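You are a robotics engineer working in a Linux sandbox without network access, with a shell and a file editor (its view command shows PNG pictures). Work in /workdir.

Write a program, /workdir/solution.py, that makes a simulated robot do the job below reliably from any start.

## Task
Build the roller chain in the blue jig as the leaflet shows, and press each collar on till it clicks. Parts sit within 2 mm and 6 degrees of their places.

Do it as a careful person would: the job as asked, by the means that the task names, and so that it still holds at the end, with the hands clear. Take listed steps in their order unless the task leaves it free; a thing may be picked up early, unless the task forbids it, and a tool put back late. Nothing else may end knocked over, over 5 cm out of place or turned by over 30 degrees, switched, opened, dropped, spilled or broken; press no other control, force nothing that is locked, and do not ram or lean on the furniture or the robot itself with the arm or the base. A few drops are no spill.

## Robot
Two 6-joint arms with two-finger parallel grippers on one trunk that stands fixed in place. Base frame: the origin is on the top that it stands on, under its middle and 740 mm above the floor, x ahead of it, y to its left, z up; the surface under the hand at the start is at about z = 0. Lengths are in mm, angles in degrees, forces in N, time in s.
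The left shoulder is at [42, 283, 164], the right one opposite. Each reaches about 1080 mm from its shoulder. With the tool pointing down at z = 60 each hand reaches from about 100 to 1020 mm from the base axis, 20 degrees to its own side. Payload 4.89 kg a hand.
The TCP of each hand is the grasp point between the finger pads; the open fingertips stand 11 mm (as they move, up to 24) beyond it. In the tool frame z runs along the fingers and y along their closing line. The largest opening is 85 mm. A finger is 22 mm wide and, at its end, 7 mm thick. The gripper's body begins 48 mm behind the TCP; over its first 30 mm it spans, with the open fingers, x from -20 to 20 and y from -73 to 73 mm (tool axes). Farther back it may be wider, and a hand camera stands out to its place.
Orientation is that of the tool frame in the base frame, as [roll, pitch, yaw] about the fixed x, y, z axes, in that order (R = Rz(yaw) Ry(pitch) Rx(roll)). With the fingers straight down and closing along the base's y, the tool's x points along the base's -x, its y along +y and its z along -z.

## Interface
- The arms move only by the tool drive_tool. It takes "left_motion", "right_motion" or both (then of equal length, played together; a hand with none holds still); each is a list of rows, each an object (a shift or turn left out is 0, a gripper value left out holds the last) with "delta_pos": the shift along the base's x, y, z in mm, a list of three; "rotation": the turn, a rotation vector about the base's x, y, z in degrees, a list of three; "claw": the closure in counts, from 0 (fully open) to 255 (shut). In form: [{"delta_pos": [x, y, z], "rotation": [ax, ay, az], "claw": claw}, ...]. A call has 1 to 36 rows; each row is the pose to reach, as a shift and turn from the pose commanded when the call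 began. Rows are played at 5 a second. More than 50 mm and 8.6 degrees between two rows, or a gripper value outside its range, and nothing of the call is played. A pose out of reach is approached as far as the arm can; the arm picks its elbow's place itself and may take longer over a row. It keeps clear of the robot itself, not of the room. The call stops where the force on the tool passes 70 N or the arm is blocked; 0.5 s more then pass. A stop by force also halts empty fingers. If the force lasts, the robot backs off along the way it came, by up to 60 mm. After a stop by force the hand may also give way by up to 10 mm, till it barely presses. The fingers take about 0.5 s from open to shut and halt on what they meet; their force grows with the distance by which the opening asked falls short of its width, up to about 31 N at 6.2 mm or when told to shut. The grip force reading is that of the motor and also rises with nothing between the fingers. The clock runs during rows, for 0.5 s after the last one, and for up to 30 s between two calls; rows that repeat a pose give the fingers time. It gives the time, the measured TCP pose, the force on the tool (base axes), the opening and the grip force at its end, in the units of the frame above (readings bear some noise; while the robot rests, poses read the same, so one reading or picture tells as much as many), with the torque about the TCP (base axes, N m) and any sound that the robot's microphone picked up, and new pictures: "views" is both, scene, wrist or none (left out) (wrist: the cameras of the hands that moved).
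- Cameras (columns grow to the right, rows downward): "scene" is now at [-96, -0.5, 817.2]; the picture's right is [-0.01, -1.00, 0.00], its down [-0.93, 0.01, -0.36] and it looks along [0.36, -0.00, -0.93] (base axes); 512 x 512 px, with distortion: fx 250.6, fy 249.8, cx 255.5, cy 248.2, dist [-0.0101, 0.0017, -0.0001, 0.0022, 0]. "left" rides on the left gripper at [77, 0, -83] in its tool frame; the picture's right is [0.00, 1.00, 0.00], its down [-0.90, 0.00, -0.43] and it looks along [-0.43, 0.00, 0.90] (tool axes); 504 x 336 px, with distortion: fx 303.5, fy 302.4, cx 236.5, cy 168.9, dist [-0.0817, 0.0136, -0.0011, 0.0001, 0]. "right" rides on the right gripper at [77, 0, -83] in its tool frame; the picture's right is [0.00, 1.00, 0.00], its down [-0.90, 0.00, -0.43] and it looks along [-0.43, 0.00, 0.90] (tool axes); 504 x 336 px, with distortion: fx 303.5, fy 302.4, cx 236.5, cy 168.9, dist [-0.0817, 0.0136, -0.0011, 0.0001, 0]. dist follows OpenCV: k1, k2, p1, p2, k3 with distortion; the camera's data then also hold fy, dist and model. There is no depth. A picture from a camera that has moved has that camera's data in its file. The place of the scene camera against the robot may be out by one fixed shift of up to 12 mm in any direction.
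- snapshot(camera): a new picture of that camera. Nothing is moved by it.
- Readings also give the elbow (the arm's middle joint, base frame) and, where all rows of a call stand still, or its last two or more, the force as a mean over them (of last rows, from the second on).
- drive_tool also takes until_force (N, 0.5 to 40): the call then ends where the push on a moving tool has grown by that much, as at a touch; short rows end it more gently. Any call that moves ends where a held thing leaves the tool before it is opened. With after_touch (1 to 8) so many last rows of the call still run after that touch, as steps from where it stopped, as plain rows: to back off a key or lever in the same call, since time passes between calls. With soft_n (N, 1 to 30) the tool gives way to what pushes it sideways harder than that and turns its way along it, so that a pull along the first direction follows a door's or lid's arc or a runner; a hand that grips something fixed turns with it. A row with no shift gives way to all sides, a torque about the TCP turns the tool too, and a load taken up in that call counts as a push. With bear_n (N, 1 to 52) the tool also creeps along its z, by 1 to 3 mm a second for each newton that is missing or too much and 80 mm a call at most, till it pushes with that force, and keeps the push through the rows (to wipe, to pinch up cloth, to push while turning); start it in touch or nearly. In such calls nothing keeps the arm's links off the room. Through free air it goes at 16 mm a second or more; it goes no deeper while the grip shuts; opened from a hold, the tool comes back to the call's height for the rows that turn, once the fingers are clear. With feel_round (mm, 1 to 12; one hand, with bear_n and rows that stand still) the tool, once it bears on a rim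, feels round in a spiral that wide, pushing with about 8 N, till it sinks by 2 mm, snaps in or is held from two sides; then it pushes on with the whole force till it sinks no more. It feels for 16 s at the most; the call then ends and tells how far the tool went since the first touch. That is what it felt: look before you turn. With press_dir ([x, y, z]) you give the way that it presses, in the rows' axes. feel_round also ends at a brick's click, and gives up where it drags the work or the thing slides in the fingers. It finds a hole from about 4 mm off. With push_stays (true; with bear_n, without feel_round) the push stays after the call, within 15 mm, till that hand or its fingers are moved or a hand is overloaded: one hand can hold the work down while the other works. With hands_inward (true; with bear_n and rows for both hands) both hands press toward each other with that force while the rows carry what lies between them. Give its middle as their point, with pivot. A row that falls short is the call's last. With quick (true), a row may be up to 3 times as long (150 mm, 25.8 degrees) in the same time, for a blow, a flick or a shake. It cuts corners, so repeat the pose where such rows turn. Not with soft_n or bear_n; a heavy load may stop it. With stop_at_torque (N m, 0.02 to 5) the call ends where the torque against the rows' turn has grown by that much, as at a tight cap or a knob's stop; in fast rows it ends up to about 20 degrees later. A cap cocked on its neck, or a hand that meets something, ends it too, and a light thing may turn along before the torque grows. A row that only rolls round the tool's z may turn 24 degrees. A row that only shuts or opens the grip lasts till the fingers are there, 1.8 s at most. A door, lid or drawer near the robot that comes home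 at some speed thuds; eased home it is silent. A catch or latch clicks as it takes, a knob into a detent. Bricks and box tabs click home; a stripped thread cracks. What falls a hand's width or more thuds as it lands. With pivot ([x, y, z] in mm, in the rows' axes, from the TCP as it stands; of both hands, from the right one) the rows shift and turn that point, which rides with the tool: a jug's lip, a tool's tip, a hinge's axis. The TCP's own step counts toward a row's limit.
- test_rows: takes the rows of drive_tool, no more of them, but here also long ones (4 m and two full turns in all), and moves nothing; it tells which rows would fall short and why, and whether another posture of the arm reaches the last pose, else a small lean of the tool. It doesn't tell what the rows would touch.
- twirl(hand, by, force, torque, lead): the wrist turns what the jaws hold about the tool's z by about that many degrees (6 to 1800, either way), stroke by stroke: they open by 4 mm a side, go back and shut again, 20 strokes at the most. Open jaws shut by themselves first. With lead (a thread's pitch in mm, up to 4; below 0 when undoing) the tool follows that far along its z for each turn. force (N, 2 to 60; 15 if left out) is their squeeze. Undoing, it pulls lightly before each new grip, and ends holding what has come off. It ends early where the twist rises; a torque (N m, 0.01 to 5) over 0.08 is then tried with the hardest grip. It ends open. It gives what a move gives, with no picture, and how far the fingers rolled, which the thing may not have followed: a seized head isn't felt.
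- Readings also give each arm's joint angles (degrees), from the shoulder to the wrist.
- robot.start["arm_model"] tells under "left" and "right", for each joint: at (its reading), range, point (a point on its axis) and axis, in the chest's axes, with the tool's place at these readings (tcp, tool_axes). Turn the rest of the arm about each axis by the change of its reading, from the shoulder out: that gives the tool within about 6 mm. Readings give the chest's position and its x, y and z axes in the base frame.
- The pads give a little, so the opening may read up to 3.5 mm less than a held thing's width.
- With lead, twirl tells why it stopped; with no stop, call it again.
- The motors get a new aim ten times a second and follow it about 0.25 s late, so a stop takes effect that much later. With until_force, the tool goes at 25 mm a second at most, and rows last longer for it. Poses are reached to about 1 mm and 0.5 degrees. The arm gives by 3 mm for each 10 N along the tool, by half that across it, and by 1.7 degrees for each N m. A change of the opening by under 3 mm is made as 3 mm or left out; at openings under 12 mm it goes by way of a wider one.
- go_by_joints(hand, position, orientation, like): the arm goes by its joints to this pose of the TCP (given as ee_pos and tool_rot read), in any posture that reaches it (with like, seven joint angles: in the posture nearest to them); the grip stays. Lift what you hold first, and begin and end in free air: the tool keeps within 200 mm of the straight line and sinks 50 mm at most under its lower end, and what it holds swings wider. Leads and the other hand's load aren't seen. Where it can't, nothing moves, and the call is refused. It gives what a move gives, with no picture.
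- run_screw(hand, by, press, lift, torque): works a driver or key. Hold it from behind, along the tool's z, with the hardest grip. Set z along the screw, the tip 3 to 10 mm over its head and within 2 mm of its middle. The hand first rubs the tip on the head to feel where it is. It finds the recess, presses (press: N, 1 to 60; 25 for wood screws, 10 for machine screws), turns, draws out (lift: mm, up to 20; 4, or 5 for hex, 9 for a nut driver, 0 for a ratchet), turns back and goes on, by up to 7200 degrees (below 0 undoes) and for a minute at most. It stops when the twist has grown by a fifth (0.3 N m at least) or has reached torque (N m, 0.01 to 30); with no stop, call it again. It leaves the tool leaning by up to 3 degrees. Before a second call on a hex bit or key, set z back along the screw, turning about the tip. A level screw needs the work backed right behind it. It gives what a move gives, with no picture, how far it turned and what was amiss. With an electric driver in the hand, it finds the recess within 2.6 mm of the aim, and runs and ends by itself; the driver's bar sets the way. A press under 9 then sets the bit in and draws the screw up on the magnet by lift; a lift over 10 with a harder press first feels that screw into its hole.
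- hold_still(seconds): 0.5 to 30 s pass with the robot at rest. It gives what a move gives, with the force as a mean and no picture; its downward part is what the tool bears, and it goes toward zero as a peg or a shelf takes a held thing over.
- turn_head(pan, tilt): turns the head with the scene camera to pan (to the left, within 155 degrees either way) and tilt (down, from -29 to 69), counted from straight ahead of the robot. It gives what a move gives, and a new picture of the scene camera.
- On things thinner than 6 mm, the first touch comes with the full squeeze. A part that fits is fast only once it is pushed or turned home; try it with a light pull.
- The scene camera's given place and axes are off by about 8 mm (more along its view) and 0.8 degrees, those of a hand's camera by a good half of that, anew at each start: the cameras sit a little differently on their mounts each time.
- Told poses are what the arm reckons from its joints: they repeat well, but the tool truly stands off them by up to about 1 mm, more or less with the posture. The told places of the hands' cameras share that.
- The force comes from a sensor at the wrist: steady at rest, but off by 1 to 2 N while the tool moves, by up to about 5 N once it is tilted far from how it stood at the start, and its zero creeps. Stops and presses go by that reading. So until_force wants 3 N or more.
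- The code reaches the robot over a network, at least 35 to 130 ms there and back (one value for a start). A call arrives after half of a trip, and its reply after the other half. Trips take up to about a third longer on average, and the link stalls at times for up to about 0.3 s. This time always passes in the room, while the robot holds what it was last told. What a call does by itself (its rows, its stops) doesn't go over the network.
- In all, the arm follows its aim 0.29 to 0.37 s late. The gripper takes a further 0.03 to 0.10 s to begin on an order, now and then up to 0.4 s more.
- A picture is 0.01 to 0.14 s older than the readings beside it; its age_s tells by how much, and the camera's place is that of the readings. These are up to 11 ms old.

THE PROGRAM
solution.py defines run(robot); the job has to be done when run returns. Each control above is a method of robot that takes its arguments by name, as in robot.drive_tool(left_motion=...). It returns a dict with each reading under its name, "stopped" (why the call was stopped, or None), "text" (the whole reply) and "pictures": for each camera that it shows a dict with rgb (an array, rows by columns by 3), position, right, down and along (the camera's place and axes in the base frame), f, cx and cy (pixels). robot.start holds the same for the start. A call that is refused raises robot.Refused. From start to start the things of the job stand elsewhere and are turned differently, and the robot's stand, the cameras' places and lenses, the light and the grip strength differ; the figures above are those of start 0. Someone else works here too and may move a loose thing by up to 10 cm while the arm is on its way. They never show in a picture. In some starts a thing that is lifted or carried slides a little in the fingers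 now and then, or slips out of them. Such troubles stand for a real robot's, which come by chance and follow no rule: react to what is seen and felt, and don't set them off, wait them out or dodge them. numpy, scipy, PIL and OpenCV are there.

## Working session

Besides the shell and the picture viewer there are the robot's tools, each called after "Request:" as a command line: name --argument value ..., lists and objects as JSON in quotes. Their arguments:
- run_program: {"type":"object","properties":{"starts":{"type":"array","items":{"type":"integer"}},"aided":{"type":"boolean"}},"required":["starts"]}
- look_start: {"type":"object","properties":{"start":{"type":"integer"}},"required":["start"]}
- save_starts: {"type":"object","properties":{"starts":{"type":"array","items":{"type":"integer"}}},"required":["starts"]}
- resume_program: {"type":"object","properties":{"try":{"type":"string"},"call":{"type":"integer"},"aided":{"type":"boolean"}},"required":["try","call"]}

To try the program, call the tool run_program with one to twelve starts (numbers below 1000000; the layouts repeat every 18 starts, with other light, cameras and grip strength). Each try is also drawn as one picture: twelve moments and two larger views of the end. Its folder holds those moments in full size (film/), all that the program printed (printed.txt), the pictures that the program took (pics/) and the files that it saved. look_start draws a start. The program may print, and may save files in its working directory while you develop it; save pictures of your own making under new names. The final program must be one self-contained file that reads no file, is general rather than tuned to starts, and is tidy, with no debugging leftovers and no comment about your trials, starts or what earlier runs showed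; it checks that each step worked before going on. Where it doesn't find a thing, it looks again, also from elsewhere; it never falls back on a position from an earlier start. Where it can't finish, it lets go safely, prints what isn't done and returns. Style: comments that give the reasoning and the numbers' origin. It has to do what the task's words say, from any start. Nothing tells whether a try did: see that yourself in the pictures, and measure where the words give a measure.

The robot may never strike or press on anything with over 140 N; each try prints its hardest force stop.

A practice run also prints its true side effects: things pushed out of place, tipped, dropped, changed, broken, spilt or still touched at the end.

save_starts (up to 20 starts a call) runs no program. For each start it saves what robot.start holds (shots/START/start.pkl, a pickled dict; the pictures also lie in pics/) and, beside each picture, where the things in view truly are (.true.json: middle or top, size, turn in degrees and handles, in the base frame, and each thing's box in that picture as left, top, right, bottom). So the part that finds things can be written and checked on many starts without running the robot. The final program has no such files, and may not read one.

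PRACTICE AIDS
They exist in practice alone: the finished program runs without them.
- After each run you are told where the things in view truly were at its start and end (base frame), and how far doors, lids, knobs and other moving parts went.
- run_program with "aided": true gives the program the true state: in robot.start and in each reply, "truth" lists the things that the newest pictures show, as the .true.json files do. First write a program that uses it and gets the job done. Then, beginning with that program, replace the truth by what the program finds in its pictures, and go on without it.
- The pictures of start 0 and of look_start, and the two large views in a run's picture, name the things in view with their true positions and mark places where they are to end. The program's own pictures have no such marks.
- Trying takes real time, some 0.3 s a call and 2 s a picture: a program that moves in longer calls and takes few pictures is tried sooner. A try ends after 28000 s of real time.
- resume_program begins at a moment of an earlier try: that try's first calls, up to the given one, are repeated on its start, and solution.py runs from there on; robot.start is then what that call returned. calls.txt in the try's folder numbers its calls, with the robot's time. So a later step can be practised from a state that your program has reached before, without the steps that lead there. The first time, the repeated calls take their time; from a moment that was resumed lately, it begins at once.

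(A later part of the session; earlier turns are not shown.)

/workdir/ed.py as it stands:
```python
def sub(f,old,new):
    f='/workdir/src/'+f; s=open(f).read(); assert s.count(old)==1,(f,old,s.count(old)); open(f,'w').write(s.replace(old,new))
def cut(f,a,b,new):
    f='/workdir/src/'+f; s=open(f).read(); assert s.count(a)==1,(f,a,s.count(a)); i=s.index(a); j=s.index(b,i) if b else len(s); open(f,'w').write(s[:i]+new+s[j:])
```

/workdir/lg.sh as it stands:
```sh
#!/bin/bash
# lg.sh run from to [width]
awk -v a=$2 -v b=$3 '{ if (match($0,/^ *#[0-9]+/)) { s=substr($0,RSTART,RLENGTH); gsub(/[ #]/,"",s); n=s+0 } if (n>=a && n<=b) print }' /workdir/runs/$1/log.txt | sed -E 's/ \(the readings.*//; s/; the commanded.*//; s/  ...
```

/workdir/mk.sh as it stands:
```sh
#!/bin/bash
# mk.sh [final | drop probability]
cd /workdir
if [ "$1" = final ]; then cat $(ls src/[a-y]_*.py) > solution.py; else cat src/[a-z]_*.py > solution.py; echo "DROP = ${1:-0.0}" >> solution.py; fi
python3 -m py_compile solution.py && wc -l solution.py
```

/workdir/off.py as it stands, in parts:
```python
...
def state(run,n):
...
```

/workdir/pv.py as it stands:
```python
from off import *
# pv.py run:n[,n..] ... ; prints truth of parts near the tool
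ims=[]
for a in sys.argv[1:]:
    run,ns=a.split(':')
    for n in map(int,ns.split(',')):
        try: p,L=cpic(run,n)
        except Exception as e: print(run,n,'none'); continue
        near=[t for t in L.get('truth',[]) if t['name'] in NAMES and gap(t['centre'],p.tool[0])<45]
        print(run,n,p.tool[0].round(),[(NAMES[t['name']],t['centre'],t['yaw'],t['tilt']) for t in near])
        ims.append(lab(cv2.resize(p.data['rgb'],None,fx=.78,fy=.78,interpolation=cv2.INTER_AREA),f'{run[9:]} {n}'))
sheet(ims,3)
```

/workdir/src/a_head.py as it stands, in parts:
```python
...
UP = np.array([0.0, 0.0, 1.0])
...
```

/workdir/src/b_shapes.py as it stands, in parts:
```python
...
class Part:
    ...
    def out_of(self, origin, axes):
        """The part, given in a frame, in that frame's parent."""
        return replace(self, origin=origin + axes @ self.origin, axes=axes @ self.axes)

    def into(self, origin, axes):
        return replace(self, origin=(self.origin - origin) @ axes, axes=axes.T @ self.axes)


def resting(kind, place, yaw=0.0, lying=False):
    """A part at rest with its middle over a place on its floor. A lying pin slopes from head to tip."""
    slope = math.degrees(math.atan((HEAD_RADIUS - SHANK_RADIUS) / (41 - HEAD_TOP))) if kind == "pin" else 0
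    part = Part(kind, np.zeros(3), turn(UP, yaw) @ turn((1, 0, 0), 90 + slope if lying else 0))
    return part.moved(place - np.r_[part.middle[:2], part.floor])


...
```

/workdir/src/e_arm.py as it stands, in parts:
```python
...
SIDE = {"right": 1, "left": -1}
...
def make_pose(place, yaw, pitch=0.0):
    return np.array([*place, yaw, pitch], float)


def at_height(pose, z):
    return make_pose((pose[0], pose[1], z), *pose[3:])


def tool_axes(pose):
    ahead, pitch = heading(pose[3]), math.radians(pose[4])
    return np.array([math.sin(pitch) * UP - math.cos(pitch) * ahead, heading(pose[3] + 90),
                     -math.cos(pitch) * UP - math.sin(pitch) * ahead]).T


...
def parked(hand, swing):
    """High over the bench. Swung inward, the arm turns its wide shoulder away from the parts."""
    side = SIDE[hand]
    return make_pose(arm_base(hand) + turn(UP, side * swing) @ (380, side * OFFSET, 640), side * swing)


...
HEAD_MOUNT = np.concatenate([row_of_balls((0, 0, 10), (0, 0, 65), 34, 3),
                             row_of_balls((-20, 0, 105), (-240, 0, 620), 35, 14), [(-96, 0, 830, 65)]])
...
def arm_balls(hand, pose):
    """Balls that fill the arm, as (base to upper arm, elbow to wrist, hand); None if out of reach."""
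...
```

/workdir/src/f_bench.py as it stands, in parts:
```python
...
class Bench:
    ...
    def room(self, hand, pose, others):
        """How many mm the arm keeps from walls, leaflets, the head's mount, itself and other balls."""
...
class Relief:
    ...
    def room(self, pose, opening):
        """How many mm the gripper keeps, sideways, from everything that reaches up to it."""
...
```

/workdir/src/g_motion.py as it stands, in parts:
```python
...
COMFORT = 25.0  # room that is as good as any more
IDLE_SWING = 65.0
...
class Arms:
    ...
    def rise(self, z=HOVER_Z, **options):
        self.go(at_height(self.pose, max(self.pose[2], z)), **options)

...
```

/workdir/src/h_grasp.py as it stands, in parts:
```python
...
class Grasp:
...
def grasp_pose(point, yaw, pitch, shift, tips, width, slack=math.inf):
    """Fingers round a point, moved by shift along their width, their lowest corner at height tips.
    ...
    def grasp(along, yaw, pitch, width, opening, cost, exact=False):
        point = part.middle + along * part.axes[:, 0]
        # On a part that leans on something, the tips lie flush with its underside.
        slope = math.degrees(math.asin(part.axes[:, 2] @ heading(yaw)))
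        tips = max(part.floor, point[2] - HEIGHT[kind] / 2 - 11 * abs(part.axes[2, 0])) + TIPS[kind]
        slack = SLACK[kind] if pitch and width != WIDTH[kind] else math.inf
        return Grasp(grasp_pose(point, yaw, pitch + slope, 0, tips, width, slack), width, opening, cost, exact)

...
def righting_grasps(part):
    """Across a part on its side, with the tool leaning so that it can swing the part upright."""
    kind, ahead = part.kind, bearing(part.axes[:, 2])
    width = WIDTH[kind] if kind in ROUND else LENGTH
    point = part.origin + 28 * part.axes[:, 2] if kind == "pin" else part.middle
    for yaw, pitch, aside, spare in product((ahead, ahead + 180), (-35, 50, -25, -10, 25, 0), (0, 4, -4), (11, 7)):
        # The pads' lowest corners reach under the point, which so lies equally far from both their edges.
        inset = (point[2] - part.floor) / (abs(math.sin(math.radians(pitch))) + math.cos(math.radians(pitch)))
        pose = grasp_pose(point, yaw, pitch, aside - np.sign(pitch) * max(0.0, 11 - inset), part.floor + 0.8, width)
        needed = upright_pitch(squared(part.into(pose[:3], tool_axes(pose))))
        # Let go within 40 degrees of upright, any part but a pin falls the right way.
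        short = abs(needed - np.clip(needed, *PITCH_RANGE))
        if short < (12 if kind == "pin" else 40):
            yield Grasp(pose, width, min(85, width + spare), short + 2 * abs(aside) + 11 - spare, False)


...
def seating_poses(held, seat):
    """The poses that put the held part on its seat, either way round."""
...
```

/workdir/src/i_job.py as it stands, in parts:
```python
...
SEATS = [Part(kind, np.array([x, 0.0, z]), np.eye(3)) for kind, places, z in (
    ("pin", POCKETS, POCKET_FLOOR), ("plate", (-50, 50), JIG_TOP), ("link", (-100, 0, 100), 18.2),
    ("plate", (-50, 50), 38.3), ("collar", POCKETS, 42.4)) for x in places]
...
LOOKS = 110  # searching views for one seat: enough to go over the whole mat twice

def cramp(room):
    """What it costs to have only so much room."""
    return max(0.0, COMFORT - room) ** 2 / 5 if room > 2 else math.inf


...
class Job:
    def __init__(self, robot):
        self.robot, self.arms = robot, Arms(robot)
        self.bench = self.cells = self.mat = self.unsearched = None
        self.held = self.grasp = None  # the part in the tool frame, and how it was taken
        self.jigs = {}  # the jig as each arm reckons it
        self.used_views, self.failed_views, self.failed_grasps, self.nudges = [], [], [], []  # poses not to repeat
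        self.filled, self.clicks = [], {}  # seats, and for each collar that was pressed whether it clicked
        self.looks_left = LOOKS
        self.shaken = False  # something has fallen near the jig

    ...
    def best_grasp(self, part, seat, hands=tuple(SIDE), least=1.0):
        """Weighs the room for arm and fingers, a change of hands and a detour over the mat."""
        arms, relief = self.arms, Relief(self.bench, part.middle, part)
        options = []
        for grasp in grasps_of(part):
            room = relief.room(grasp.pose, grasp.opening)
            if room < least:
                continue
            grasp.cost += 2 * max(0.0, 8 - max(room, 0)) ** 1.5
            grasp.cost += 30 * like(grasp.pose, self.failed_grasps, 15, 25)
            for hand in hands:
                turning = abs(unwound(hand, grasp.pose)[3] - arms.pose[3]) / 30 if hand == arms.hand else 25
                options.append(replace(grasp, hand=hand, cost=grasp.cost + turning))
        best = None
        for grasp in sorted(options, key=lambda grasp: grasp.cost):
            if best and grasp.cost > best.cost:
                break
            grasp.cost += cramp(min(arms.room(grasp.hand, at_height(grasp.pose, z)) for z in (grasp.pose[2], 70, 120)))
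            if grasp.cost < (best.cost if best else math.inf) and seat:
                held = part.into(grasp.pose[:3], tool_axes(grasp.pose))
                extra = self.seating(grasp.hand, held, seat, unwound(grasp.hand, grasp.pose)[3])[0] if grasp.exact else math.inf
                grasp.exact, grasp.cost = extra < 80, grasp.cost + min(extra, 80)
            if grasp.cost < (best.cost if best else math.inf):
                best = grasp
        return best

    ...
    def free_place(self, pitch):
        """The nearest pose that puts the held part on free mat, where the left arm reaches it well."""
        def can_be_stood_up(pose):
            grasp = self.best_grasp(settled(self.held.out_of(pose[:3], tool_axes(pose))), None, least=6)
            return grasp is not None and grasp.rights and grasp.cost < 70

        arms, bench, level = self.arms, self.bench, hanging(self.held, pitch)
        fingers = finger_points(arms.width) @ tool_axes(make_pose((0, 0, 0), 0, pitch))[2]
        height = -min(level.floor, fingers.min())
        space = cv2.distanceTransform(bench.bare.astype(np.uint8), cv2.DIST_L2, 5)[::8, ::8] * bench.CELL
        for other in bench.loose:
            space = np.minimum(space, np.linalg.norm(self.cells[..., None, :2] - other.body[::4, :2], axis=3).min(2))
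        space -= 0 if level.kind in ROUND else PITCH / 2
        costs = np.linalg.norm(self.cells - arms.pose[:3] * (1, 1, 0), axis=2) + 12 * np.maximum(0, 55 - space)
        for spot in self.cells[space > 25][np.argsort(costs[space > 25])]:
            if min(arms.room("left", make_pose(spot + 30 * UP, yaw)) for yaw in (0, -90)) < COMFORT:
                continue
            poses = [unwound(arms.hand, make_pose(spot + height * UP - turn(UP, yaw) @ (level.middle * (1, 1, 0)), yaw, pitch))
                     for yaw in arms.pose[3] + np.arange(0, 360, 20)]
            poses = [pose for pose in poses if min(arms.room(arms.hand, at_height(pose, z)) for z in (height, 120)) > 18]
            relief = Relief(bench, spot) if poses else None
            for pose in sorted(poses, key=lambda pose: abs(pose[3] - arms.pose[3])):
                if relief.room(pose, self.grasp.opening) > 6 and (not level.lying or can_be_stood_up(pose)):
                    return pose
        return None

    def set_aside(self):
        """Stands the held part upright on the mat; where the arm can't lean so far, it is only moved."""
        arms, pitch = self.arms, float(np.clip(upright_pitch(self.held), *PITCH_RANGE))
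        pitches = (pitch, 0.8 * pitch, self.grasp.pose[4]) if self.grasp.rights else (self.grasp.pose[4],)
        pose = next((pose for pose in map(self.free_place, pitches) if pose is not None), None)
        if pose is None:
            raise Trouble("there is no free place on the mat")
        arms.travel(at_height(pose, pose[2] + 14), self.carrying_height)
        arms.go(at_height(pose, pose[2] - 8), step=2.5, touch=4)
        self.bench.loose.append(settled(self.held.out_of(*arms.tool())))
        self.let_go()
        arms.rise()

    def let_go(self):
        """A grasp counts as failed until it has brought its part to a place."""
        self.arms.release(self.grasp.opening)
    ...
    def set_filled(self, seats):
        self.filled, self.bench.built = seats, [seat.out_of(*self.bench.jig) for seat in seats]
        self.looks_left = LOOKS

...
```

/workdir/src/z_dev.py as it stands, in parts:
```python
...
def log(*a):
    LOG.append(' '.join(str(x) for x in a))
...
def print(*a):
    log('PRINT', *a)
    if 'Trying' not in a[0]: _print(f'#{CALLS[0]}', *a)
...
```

```bash
cd /workdir; ls runs/030_start83/s*; ./lg.sh 030_start83 42 78 170 | grep -v "^   #.*PIC$"; python3 pv.py 030_start83:45,54,63,73,141,150
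```

```text
runs/030_start83/s053.pkl.gz
runs/030_start83/s061.pkl.gz
runs/030_start83/s070.pkl.gz
runs/030_start83/s199.pkl.gz
runs/030_start83/solution.py
   #42 t155 r n18 [439.8, -285.7, 639.8] y0 w24.9
   #43 t159 l n14 [439.5, 285.9, 639.9] y0 w85.1
   #44 t162 r n14 [98.5, -19, 639.5] y65 w24.9
#45 look_at (collar[233.5, -351.5, 8.5] y0 s1.00, G(left [233.5, -351.5, 30.1, 75, 0] o27.0 c70 rough), 190) -> (pic, collar[232.2, -355.3, 8.5] y0 s1.00)
#46 look_at (collar[232.2, -355.3, 8.5] y0 s1.00, G(left [232.2, -355.3, 30.1, 75, 0] o27.0 c45 rough), 90.00) -> (pic, collar[233.4, -354.7, 8.5] y0 s1.00)
#46 measure  -> collar[232.6, -353.9, 8.4] y85 l90 s0.66
   #47 t179 l n20 [284.9, -359.4, 90.4] y-47 w0.0
   #48 t183 l n20 [228, -380, 50.9] y176 w0.0
   #49 t184 l n2 [228.1, -380, 51.1] y176 w0.0
   #50 t186 l n7 [228.4, -380.1, 27.6] y176 w0.0 F[-0.7, 0.1, -0.6]
   #51 t188 l n7 [230.3, -354.9, 27.2] y176 w0.0 F[-1, 0, -1.1]
   #52 t190 l n3 [230.4, -357.4, 27.4] y176 w0.0
   #53 t191 l n4 [230.4, -358, 89.9] y176 w0.0
#53 nudge (collar[232.6, -353.9, 8.4] y85 l90 s0.66) -> None
#53 take (collar[233.5, -351.5, 8.5] y0 s1.00, None) RAISED Trouble('the collar had to be pushed free')
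PRINT Trying again, as the collar had to be pushed free.
   #54 t192 l n3 [230.4, -358, 89.8] y176 w0.0
#54 handiest ((collar[233.6, -341.5, 8.4] y85 l90 s0.66), None) -> collar[233.6, -341.5, 8.4] y85 l90 s0.66
#55 look_at (collar[233.6, -341.5, 8.4] y85 l90 s0.66, G(left [240.5, -342, 27, 175.4, -35] o28.0 c45 rough), 190) -> (pic, collar[234, -335.6, 8.5] y0 s1.00)
#56 look_at (collar[234, -335.6, 8.5] y0 s1.00, G(left [234, -335.6, 30.1, 180, 0] o27.0 c45 rough), 90.00) -> (pic, collar[233.2, -335.5, 8.5] y0 s1.00)
#56 measure  -> collar[234, -335.3, 8.4] y87 l90 s0.72
   #57 t204 l n7 [217.3, -358.6, 51.6] y-168 w0.0
   #58 t206 l n7 [217.2, -358.5, 27.6] y-168 w0.0 F[-0.7, 0.2, -0.5]
   #59 t208 l n7 [224.3, -343.9, 27.7] y-168 w0.0 F[-1.1, -0.1, -1] TOUCH
   #60 t209 l n3 [223.1, -345.9, 27.6] y-168 w0.0
   #61 t210 l n4 [222.9, -345.7, 89.8] y-168 w0.0
#61 nudge (collar[234, -335.3, 8.4] y87 l90 s0.72) -> None
#61 take (collar[233.6, -341.5, 8.4] y85 l90 s0.66, None) RAISED Trouble('the collar had to be pushed free')
PRINT Trying again, as the collar had to be pushed free.
   #62 t212 l n3 [223, -345.7, 89.8] y-168 w0.0
#62 handiest ((collar[240.9, -324.8, 8.4] y87 l90 s0.72), None) -> collar[240.9, -324.8, 8.4] y87 l90 s0.72
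#63 look_at (collar[240.9, -324.8, 8.4] y87 l90 s0.72, G(left [247.9, -325.3, 27, 176.6, -35] o28.0 c46 rough), 190) -> (pic, collar[234, -331.6, 8.5] y0 s1.00)
#64 look_at (collar[234, -331.6, 8.5] y0 s1.00, G(left [234, -331.6, 30.1, 180, 0] o27.0 c45 rough), 90.00) -> (pic, collar[233.6, -331.4, 8.5] y0 s1.00)
#64 measure  -> collar[234.4, -331.2, 8.4] y91 l90 s0.73
   #65 t226 l n20 [219.9, -310.2, 90.3] y-29 w0.0
   #66 t228 l n6 [218.4, -307.3, 51.2] y-14 w0.0
   #67 t230 l n7 [218.3, -307.5, 27.4] y-14 w0.0 F[-0.4, -0.1, -0.7]
   #68 t232 l n8 [226.3, -319.4, 27.3] y-14 w0.0 F[-0.3, 0.1, -0.5] TOUCH
   #69 t233 l n3 [225, -317.5, 27.3] y-14 w0.0
   #70 t235 l n4 [224.5, -316.9, 89.8] y-14 w0.0
#70 nudge (collar[234.4, -331.2, 8.4] y91 l90 s0.73) -> None
#70 take (collar[240.9, -324.8, 8.4] y87 l90 s0.72, None) RAISED Trouble('the collar had to be pushed free')
PRINT Trying again, as the collar had to be pushed free.
   #71 t236 l n3 [224.4, -316.9, 89.7] y-14 w0.0
#71 handiest ((collar[240.9, -341.9, 8.4] y91 l90 s0.73), None) -> collar[240.9, -341.9, 8.4] y91 l90 s0.73
#72 look_at (collar[240.9, -341.9, 8.4] y91 l90 s0.73, G(left [252.7, -341.6, 24.8, 1.4, 50] o28.0 c46 rough), 190) -> (pic, collar[232.8, -335.8, 8.5] y0 s1.00)
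#73 look_at (collar[232.8, -335.8, 8.5] y0 s1.00, G(left [232.8, -335.8, 30.1, 345, 0] o27.0 c46 rough), 90.00) -> (pic, collar[233.5, -335.2, 8.5] y0 s1.00)
#73 measure  -> collar[233.5, -335.7, 8.4] y93 l90 s0.69
   #74 t250 l n20 [235.1, -335.1, 90.3] y-162 w28.0
   #75 t252 l n6 [235.4, -335.8, 51] y-177 w28.0
   #76 t254 l n7 [235.1, -336.1, 29.2] y-177 w28.0 F[-1.7, 1.3, -0.4] TOUCH
   #77 t256 l n4 [235.2, -336, 29.2] y-177 w16.5
#77 take (collar[240.9, -341.9, 8.4] y91 l90 s0.73, None) -> collar[10.6, 0, 18] y-90 l125 s0.69 G(left [235.6, -335.6, 27, 182.8, -35] o28.0 c50 rough)
   #78 t260 l n20 [286.6, -338.3, 98.1] y-54 w16.5
030_start83 45 [ 234. -352.  190.] [('collar', [233.0, -353.0, 8.0], 88.0, 90)]
030_start83 54 none
030_start83 63 [ 241. -325.  190.] [('collar', [234.0, -331.0, 8.0], 91.0, 90)]
030_start83 73 [ 233. -335.   89.] [('collar', [235.0, -335.0, 8.0], 90.0, 90)]
030_start83 141 [ 404. -412.   90.] [('plate', [404.0, -411.0, 2.0], -71.0, 0)]
030_start83 150 [ 340. -430.   90.] [('plate', [341.0, -428.0, 2.0], -71.0, 0)]
```

View /workdir/v/a.png

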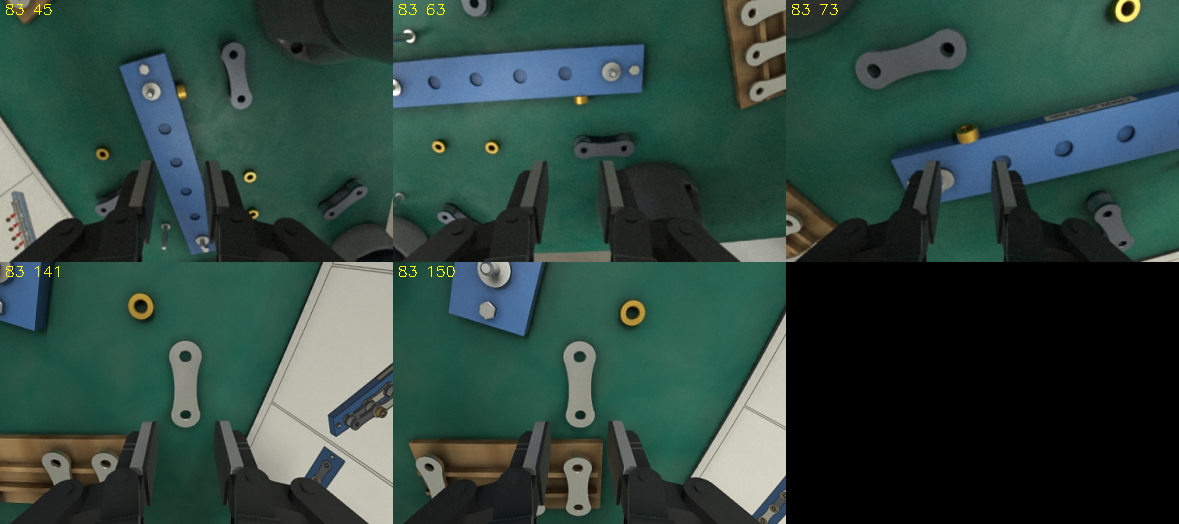

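```bash
cd /workdir; cat > t39.py <<'E'
from off import *
j=state('030_start83',199); j.arms.idle={h: np.concatenate([*arm_balls(h, parked(h, IDLE_SWING)), HEAD_MOUNT]) for h in SIDE}
print(j.jigs['right'][0], j.bench.right_wall)
for pl in ((404.4,-412,0),(341,-428,0)):
  part=resting('plate',np.array(pl,float),-71); seat=SEATS[4]
  for h in SIDE:
    g=j.best_grasp(part,seat,[h]); print(h,g and (g.pose,round(g.cost),g.exact))
    for yaw in (-71,109):
        pose=grasp_pose(part.middle,yaw,0,0,-.5,18.5); held=part.into(pose[:3],tool_axes(pose))
        print('   ',yaw,'room',[round(j.arms.room(h,at_height(pose,z)),1) for z in (pose[2],70,120)],'seat',[(p[3].round(),round(j.arms.room(h,p),1)) for p in seating_poses(held,seat.out_of(*j.jigs[h]))])
E
python3 t39.py
```

```text
[ 265.09 -240.46    0.  ] -748.0
right (array([ 404.4 , -412.  ,   23.76,  109.  ,    0.  ]), 86, np.False_)
    -71 room [np.float64(40.4), np.float64(59.0), np.float64(59.0)] seat [(np.float64(90.0), 3.5), (np.float64(270.0), 3.5)]
    109 room [np.float64(40.4), np.float64(59.0), np.float64(59.0)] seat [(np.float64(-90.0), 3.5), (np.float64(90.0), 3.5)]
left (array([ 396.26, -388.36,   23.37,  -71.  ,    0.  ]), 135, False)
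    -71 room [np.float64(40.4), np.float64(59.0), -inf] seat [(np.float64(90.0), np.float64(59.0)), (np.float64(270.0), np.float64(59.0))]
    109 room [np.float64(40.4), np.float64(59.0), -inf] seat [(np.float64(-90.0), np.float64(59.0)), (np.float64(90.0), np.float64(59.0))]
right (array([ 341.  , -428.  ,   23.76,  -71.  ,    0.  ]), 80, np.False_)
    -71 room [26.7, 54.0, np.float64(59.0)] seat [(np.float64(90.0), 3.5), (np.float64(270.0), 3.5)]
    109 room [26.7, 54.0, np.float64(59.0)] seat [(np.float64(-90.0), 3.5), (np.float64(90.0), 3.5)]
left (array([ 332.86, -404.36,   23.37,  -71.  ,    0.  ]), 135, False)
    -71 room [np.float64(59.0), np.float64(59.0), -inf] seat [(np.float64(90.0), np.float64(59.0)), (np.float64(270.0), np.float64(59.0))]
    109 room [-inf, -inf, -inf] seat [(np.float64(-90.0), np.float64(59.0)), (np.float64(90.0), np.float64(59.0))]
```

```bash
cd /workdir; ./lg.sh 030_start79 0 999 200 | grep -B7 "isn't where" | grep -v "^   #.*w[0-9.]*$" | cut -c1-200 | head -40
```

```text
   #188 t519 l n18 [265.6, -15.5, 75.3] y0 w11.2 F[0, 0.2, 2.6] TOUCH  heard: snap
#189 press (collar[25, 0, 46.9] y0 s1.00) -> None
#189 handiest ((collar[357.5, 194.2, 8.5] y0 s0.83, collar[443.1, -304.3, 8.5] y0 s0.84, collar[429.7, -238.8, 8.5] y0 s0.84, collar[378.2, -255, 8.5] y0 s0.83), collar[75, 0, 46.9] y0 s1.00) -> colla
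   #190 t526 l n9 [449.2, -238.4, 189.2] y0 w26.8   PIC
#190 look_at (collar[429.7, -238.8, 8.5] y0 s0.84, G(left [429.7, -238.8, 30.1, 0, 0] o27.0 c125 rough), 190) -> (pic, None)
#190 take (collar[429.7, -238.8, 8.5] y0 s0.84, collar[75, 0, 46.9] y0 s1.00) RAISED Trouble("the collar isn't where it was")
PRINT Trying again, as the collar isn't where it was.
#191 handiest ((collar[357.5, 194.2, 8.5] y0 s0.83, collar[443.1, -304.3, 8.5] y0 s0.84, collar[378.2, -255, 8.5] y0 s0.83), collar[75, 0, 46.9] y0 s1.00) -> collar[443.1, -304.3, 8.5] y0 s0.84
   #192 t534 l n4 [463.6, -304.9, 190] y0 w26.8   PIC
#192 look_at (collar[443.1, -304.3, 8.5] y0 s0.84, G(left [443.1, -304.3, 30.1, 0, 0] o27.0 c125 rough), 190) -> (pic, None)
#192 take (collar[443.1, -304.3, 8.5] y0 s0.84, collar[75, 0, 46.9] y0 s1.00) RAISED Trouble("the collar isn't where it was")
PRINT Trying again, as the collar isn't where it was.
#193 handiest ((collar[357.5, 194.2, 8.5] y0 s0.83, collar[378.2, -255, 8.5] y0 s0.83), collar[75, 0, 46.9] y0 s1.00) -> collar[378.2, -255, 8.5] y0 s0.83
   #194 t540 l n4 [398.7, -255.2, 190.1] y0 w26.8   PIC
#194 look_at (collar[378.2, -255, 8.5] y0 s0.83, G(left [378.2, -255, 30.1, 0, 0] o27.0 c125 rough), 190) -> (pic, None)
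#194 take (collar[378.2, -255, 8.5] y0 s0.83, collar[75, 0, 46.9] y0 s1.00) RAISED Trouble("the collar isn't where it was")
PRINT Trying again, as the collar isn't where it was.
```

```bash
cd /workdir; cat > e.py <<'E'
from ed import *
sub('h_grasp.py','(-35, 50, -25, -10, 25, 0), (0, 4, -4), (11, 7))','(-35, 50, -25, -10, 25, 0), (0, 4, -4, 8, -8), (11, 7))')
sub('h_grasp.py','short + 2 * abs(aside) + 11 - spare','short + aside ** 2 / 2 + 11 - spare')
sub('i_job.py','''                grasp.exact, grasp.cost = extra < 80, grasp.cost + min(extra, 80)''','''                grasp.exact, grasp.cost = extra < self.detour, grasp.cost + min(extra, self.detour)''')
sub('i_job.py','''        self.looks_left = LOOKS
        self.shaken''','''        self.looks_left, self.detour = LOOKS, DETOUR
        self.shaken''')
sub('i_job.py','''for seat in seats]
        self.looks_left = LOOKS''','''for seat in seats]
        self.looks_left, self.detour = LOOKS, DETOUR''')
sub('i_job.py','''

def cramp(room):''','''DETOUR = 80  # what it costs to set a part aside first; it rises each time, lest that go on for ever


def cramp(room):''')
sub('i_job.py','''        self.let_go()
        arms.rise()

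    def let_go''','''        self.let_go()
        self.detour += DETOUR / 2
        arms.rise()

    def let_go''')
sub('i_job.py','''if min(arms.room("left", make_pose(spot + 30 * UP, yaw)) for yaw in (0, -90)) < COMFORT:''','''if min(arms.room("left", make_pose(spot + z * UP, yaw)) for z in (30, 130) for yaw in (0, -90)) < COMFORT:''')
E
python3 e.py; sed -n 8,20p src/i_job.py; cat >> t39.py <<'E'
j.detour=80; j.arms.hand='right'; j.arms.reply['right_width']=18.4
j.arms.aims['right']=(np.array([285.,-546,40]),tool_axes(make_pose((0,0,0),-71)))
print(j.free_place(0))
E
sed -i 's/^print(j.jigs/j.detour=120; print(j.jigs/' t39.py; python3 t39.py | grep -v room
```

```text
    ("plate", (-50, 50), 38.3), ("collar", POCKETS, 42.4)) for x in places]
NEEDED = Counter(seat.kind for seat in SEATS)
PIN_TOP = POCKET_FLOOR + HEIGHT["pin"]
TRIES = 30  # steps for one seat, which include clearing the jig and standing parts up
LOOKS = 110  # searching views for one seat: enough to go over the whole mat twice
DETOUR = 80  # what it costs to set a part aside first; it rises each time, lest that go on for ever


def cramp(room):
    """What it costs to have only so much room."""
    return max(0.0, COMFORT - room) ** 2 / 5 if room > 2 else math.inf


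[ 265.09 -240.46    0.  ] -748.0
right (array([ 404.4 , -412.  ,   23.76,  109.  ,    0.  ]), 98, np.True_)
left (array([ 396.26, -388.36,   23.37,  -71.  ,    0.  ]), 175, False)
right (array([ 341.  , -428.  ,   23.76,  -71.  ,    0.  ]), 92, np.True_)
left (array([ 332.86, -404.36,   23.37,  -71.  ,    0.  ]), 175, False)
[ 388.02 -140.07   24.86  -71.      0.  ]
```

```bash
cd /workdir; ./mk.sh 0; cat > sm.sh <<'E'
#!/bin/bash
# sm.sh NNN: troubles of each run of a batch
for r in runs/$1_*; do echo "$(basename $r): $(grep -h '^PRINT' $r/log.txt | sed -E 's/PRINT Trying again, as (the )?//; s/PRINT //; s/ parts are in, and/ in,/; s/ collars clicked//' | sort | uniq -c | sed -E 's/^ +//' | tr '\n' ';') aside $(grep -c 'set_aside () -> ' $r/log.txt)"; done
E
chmod +x sm.sh
```

```text
1966 solution.py
```

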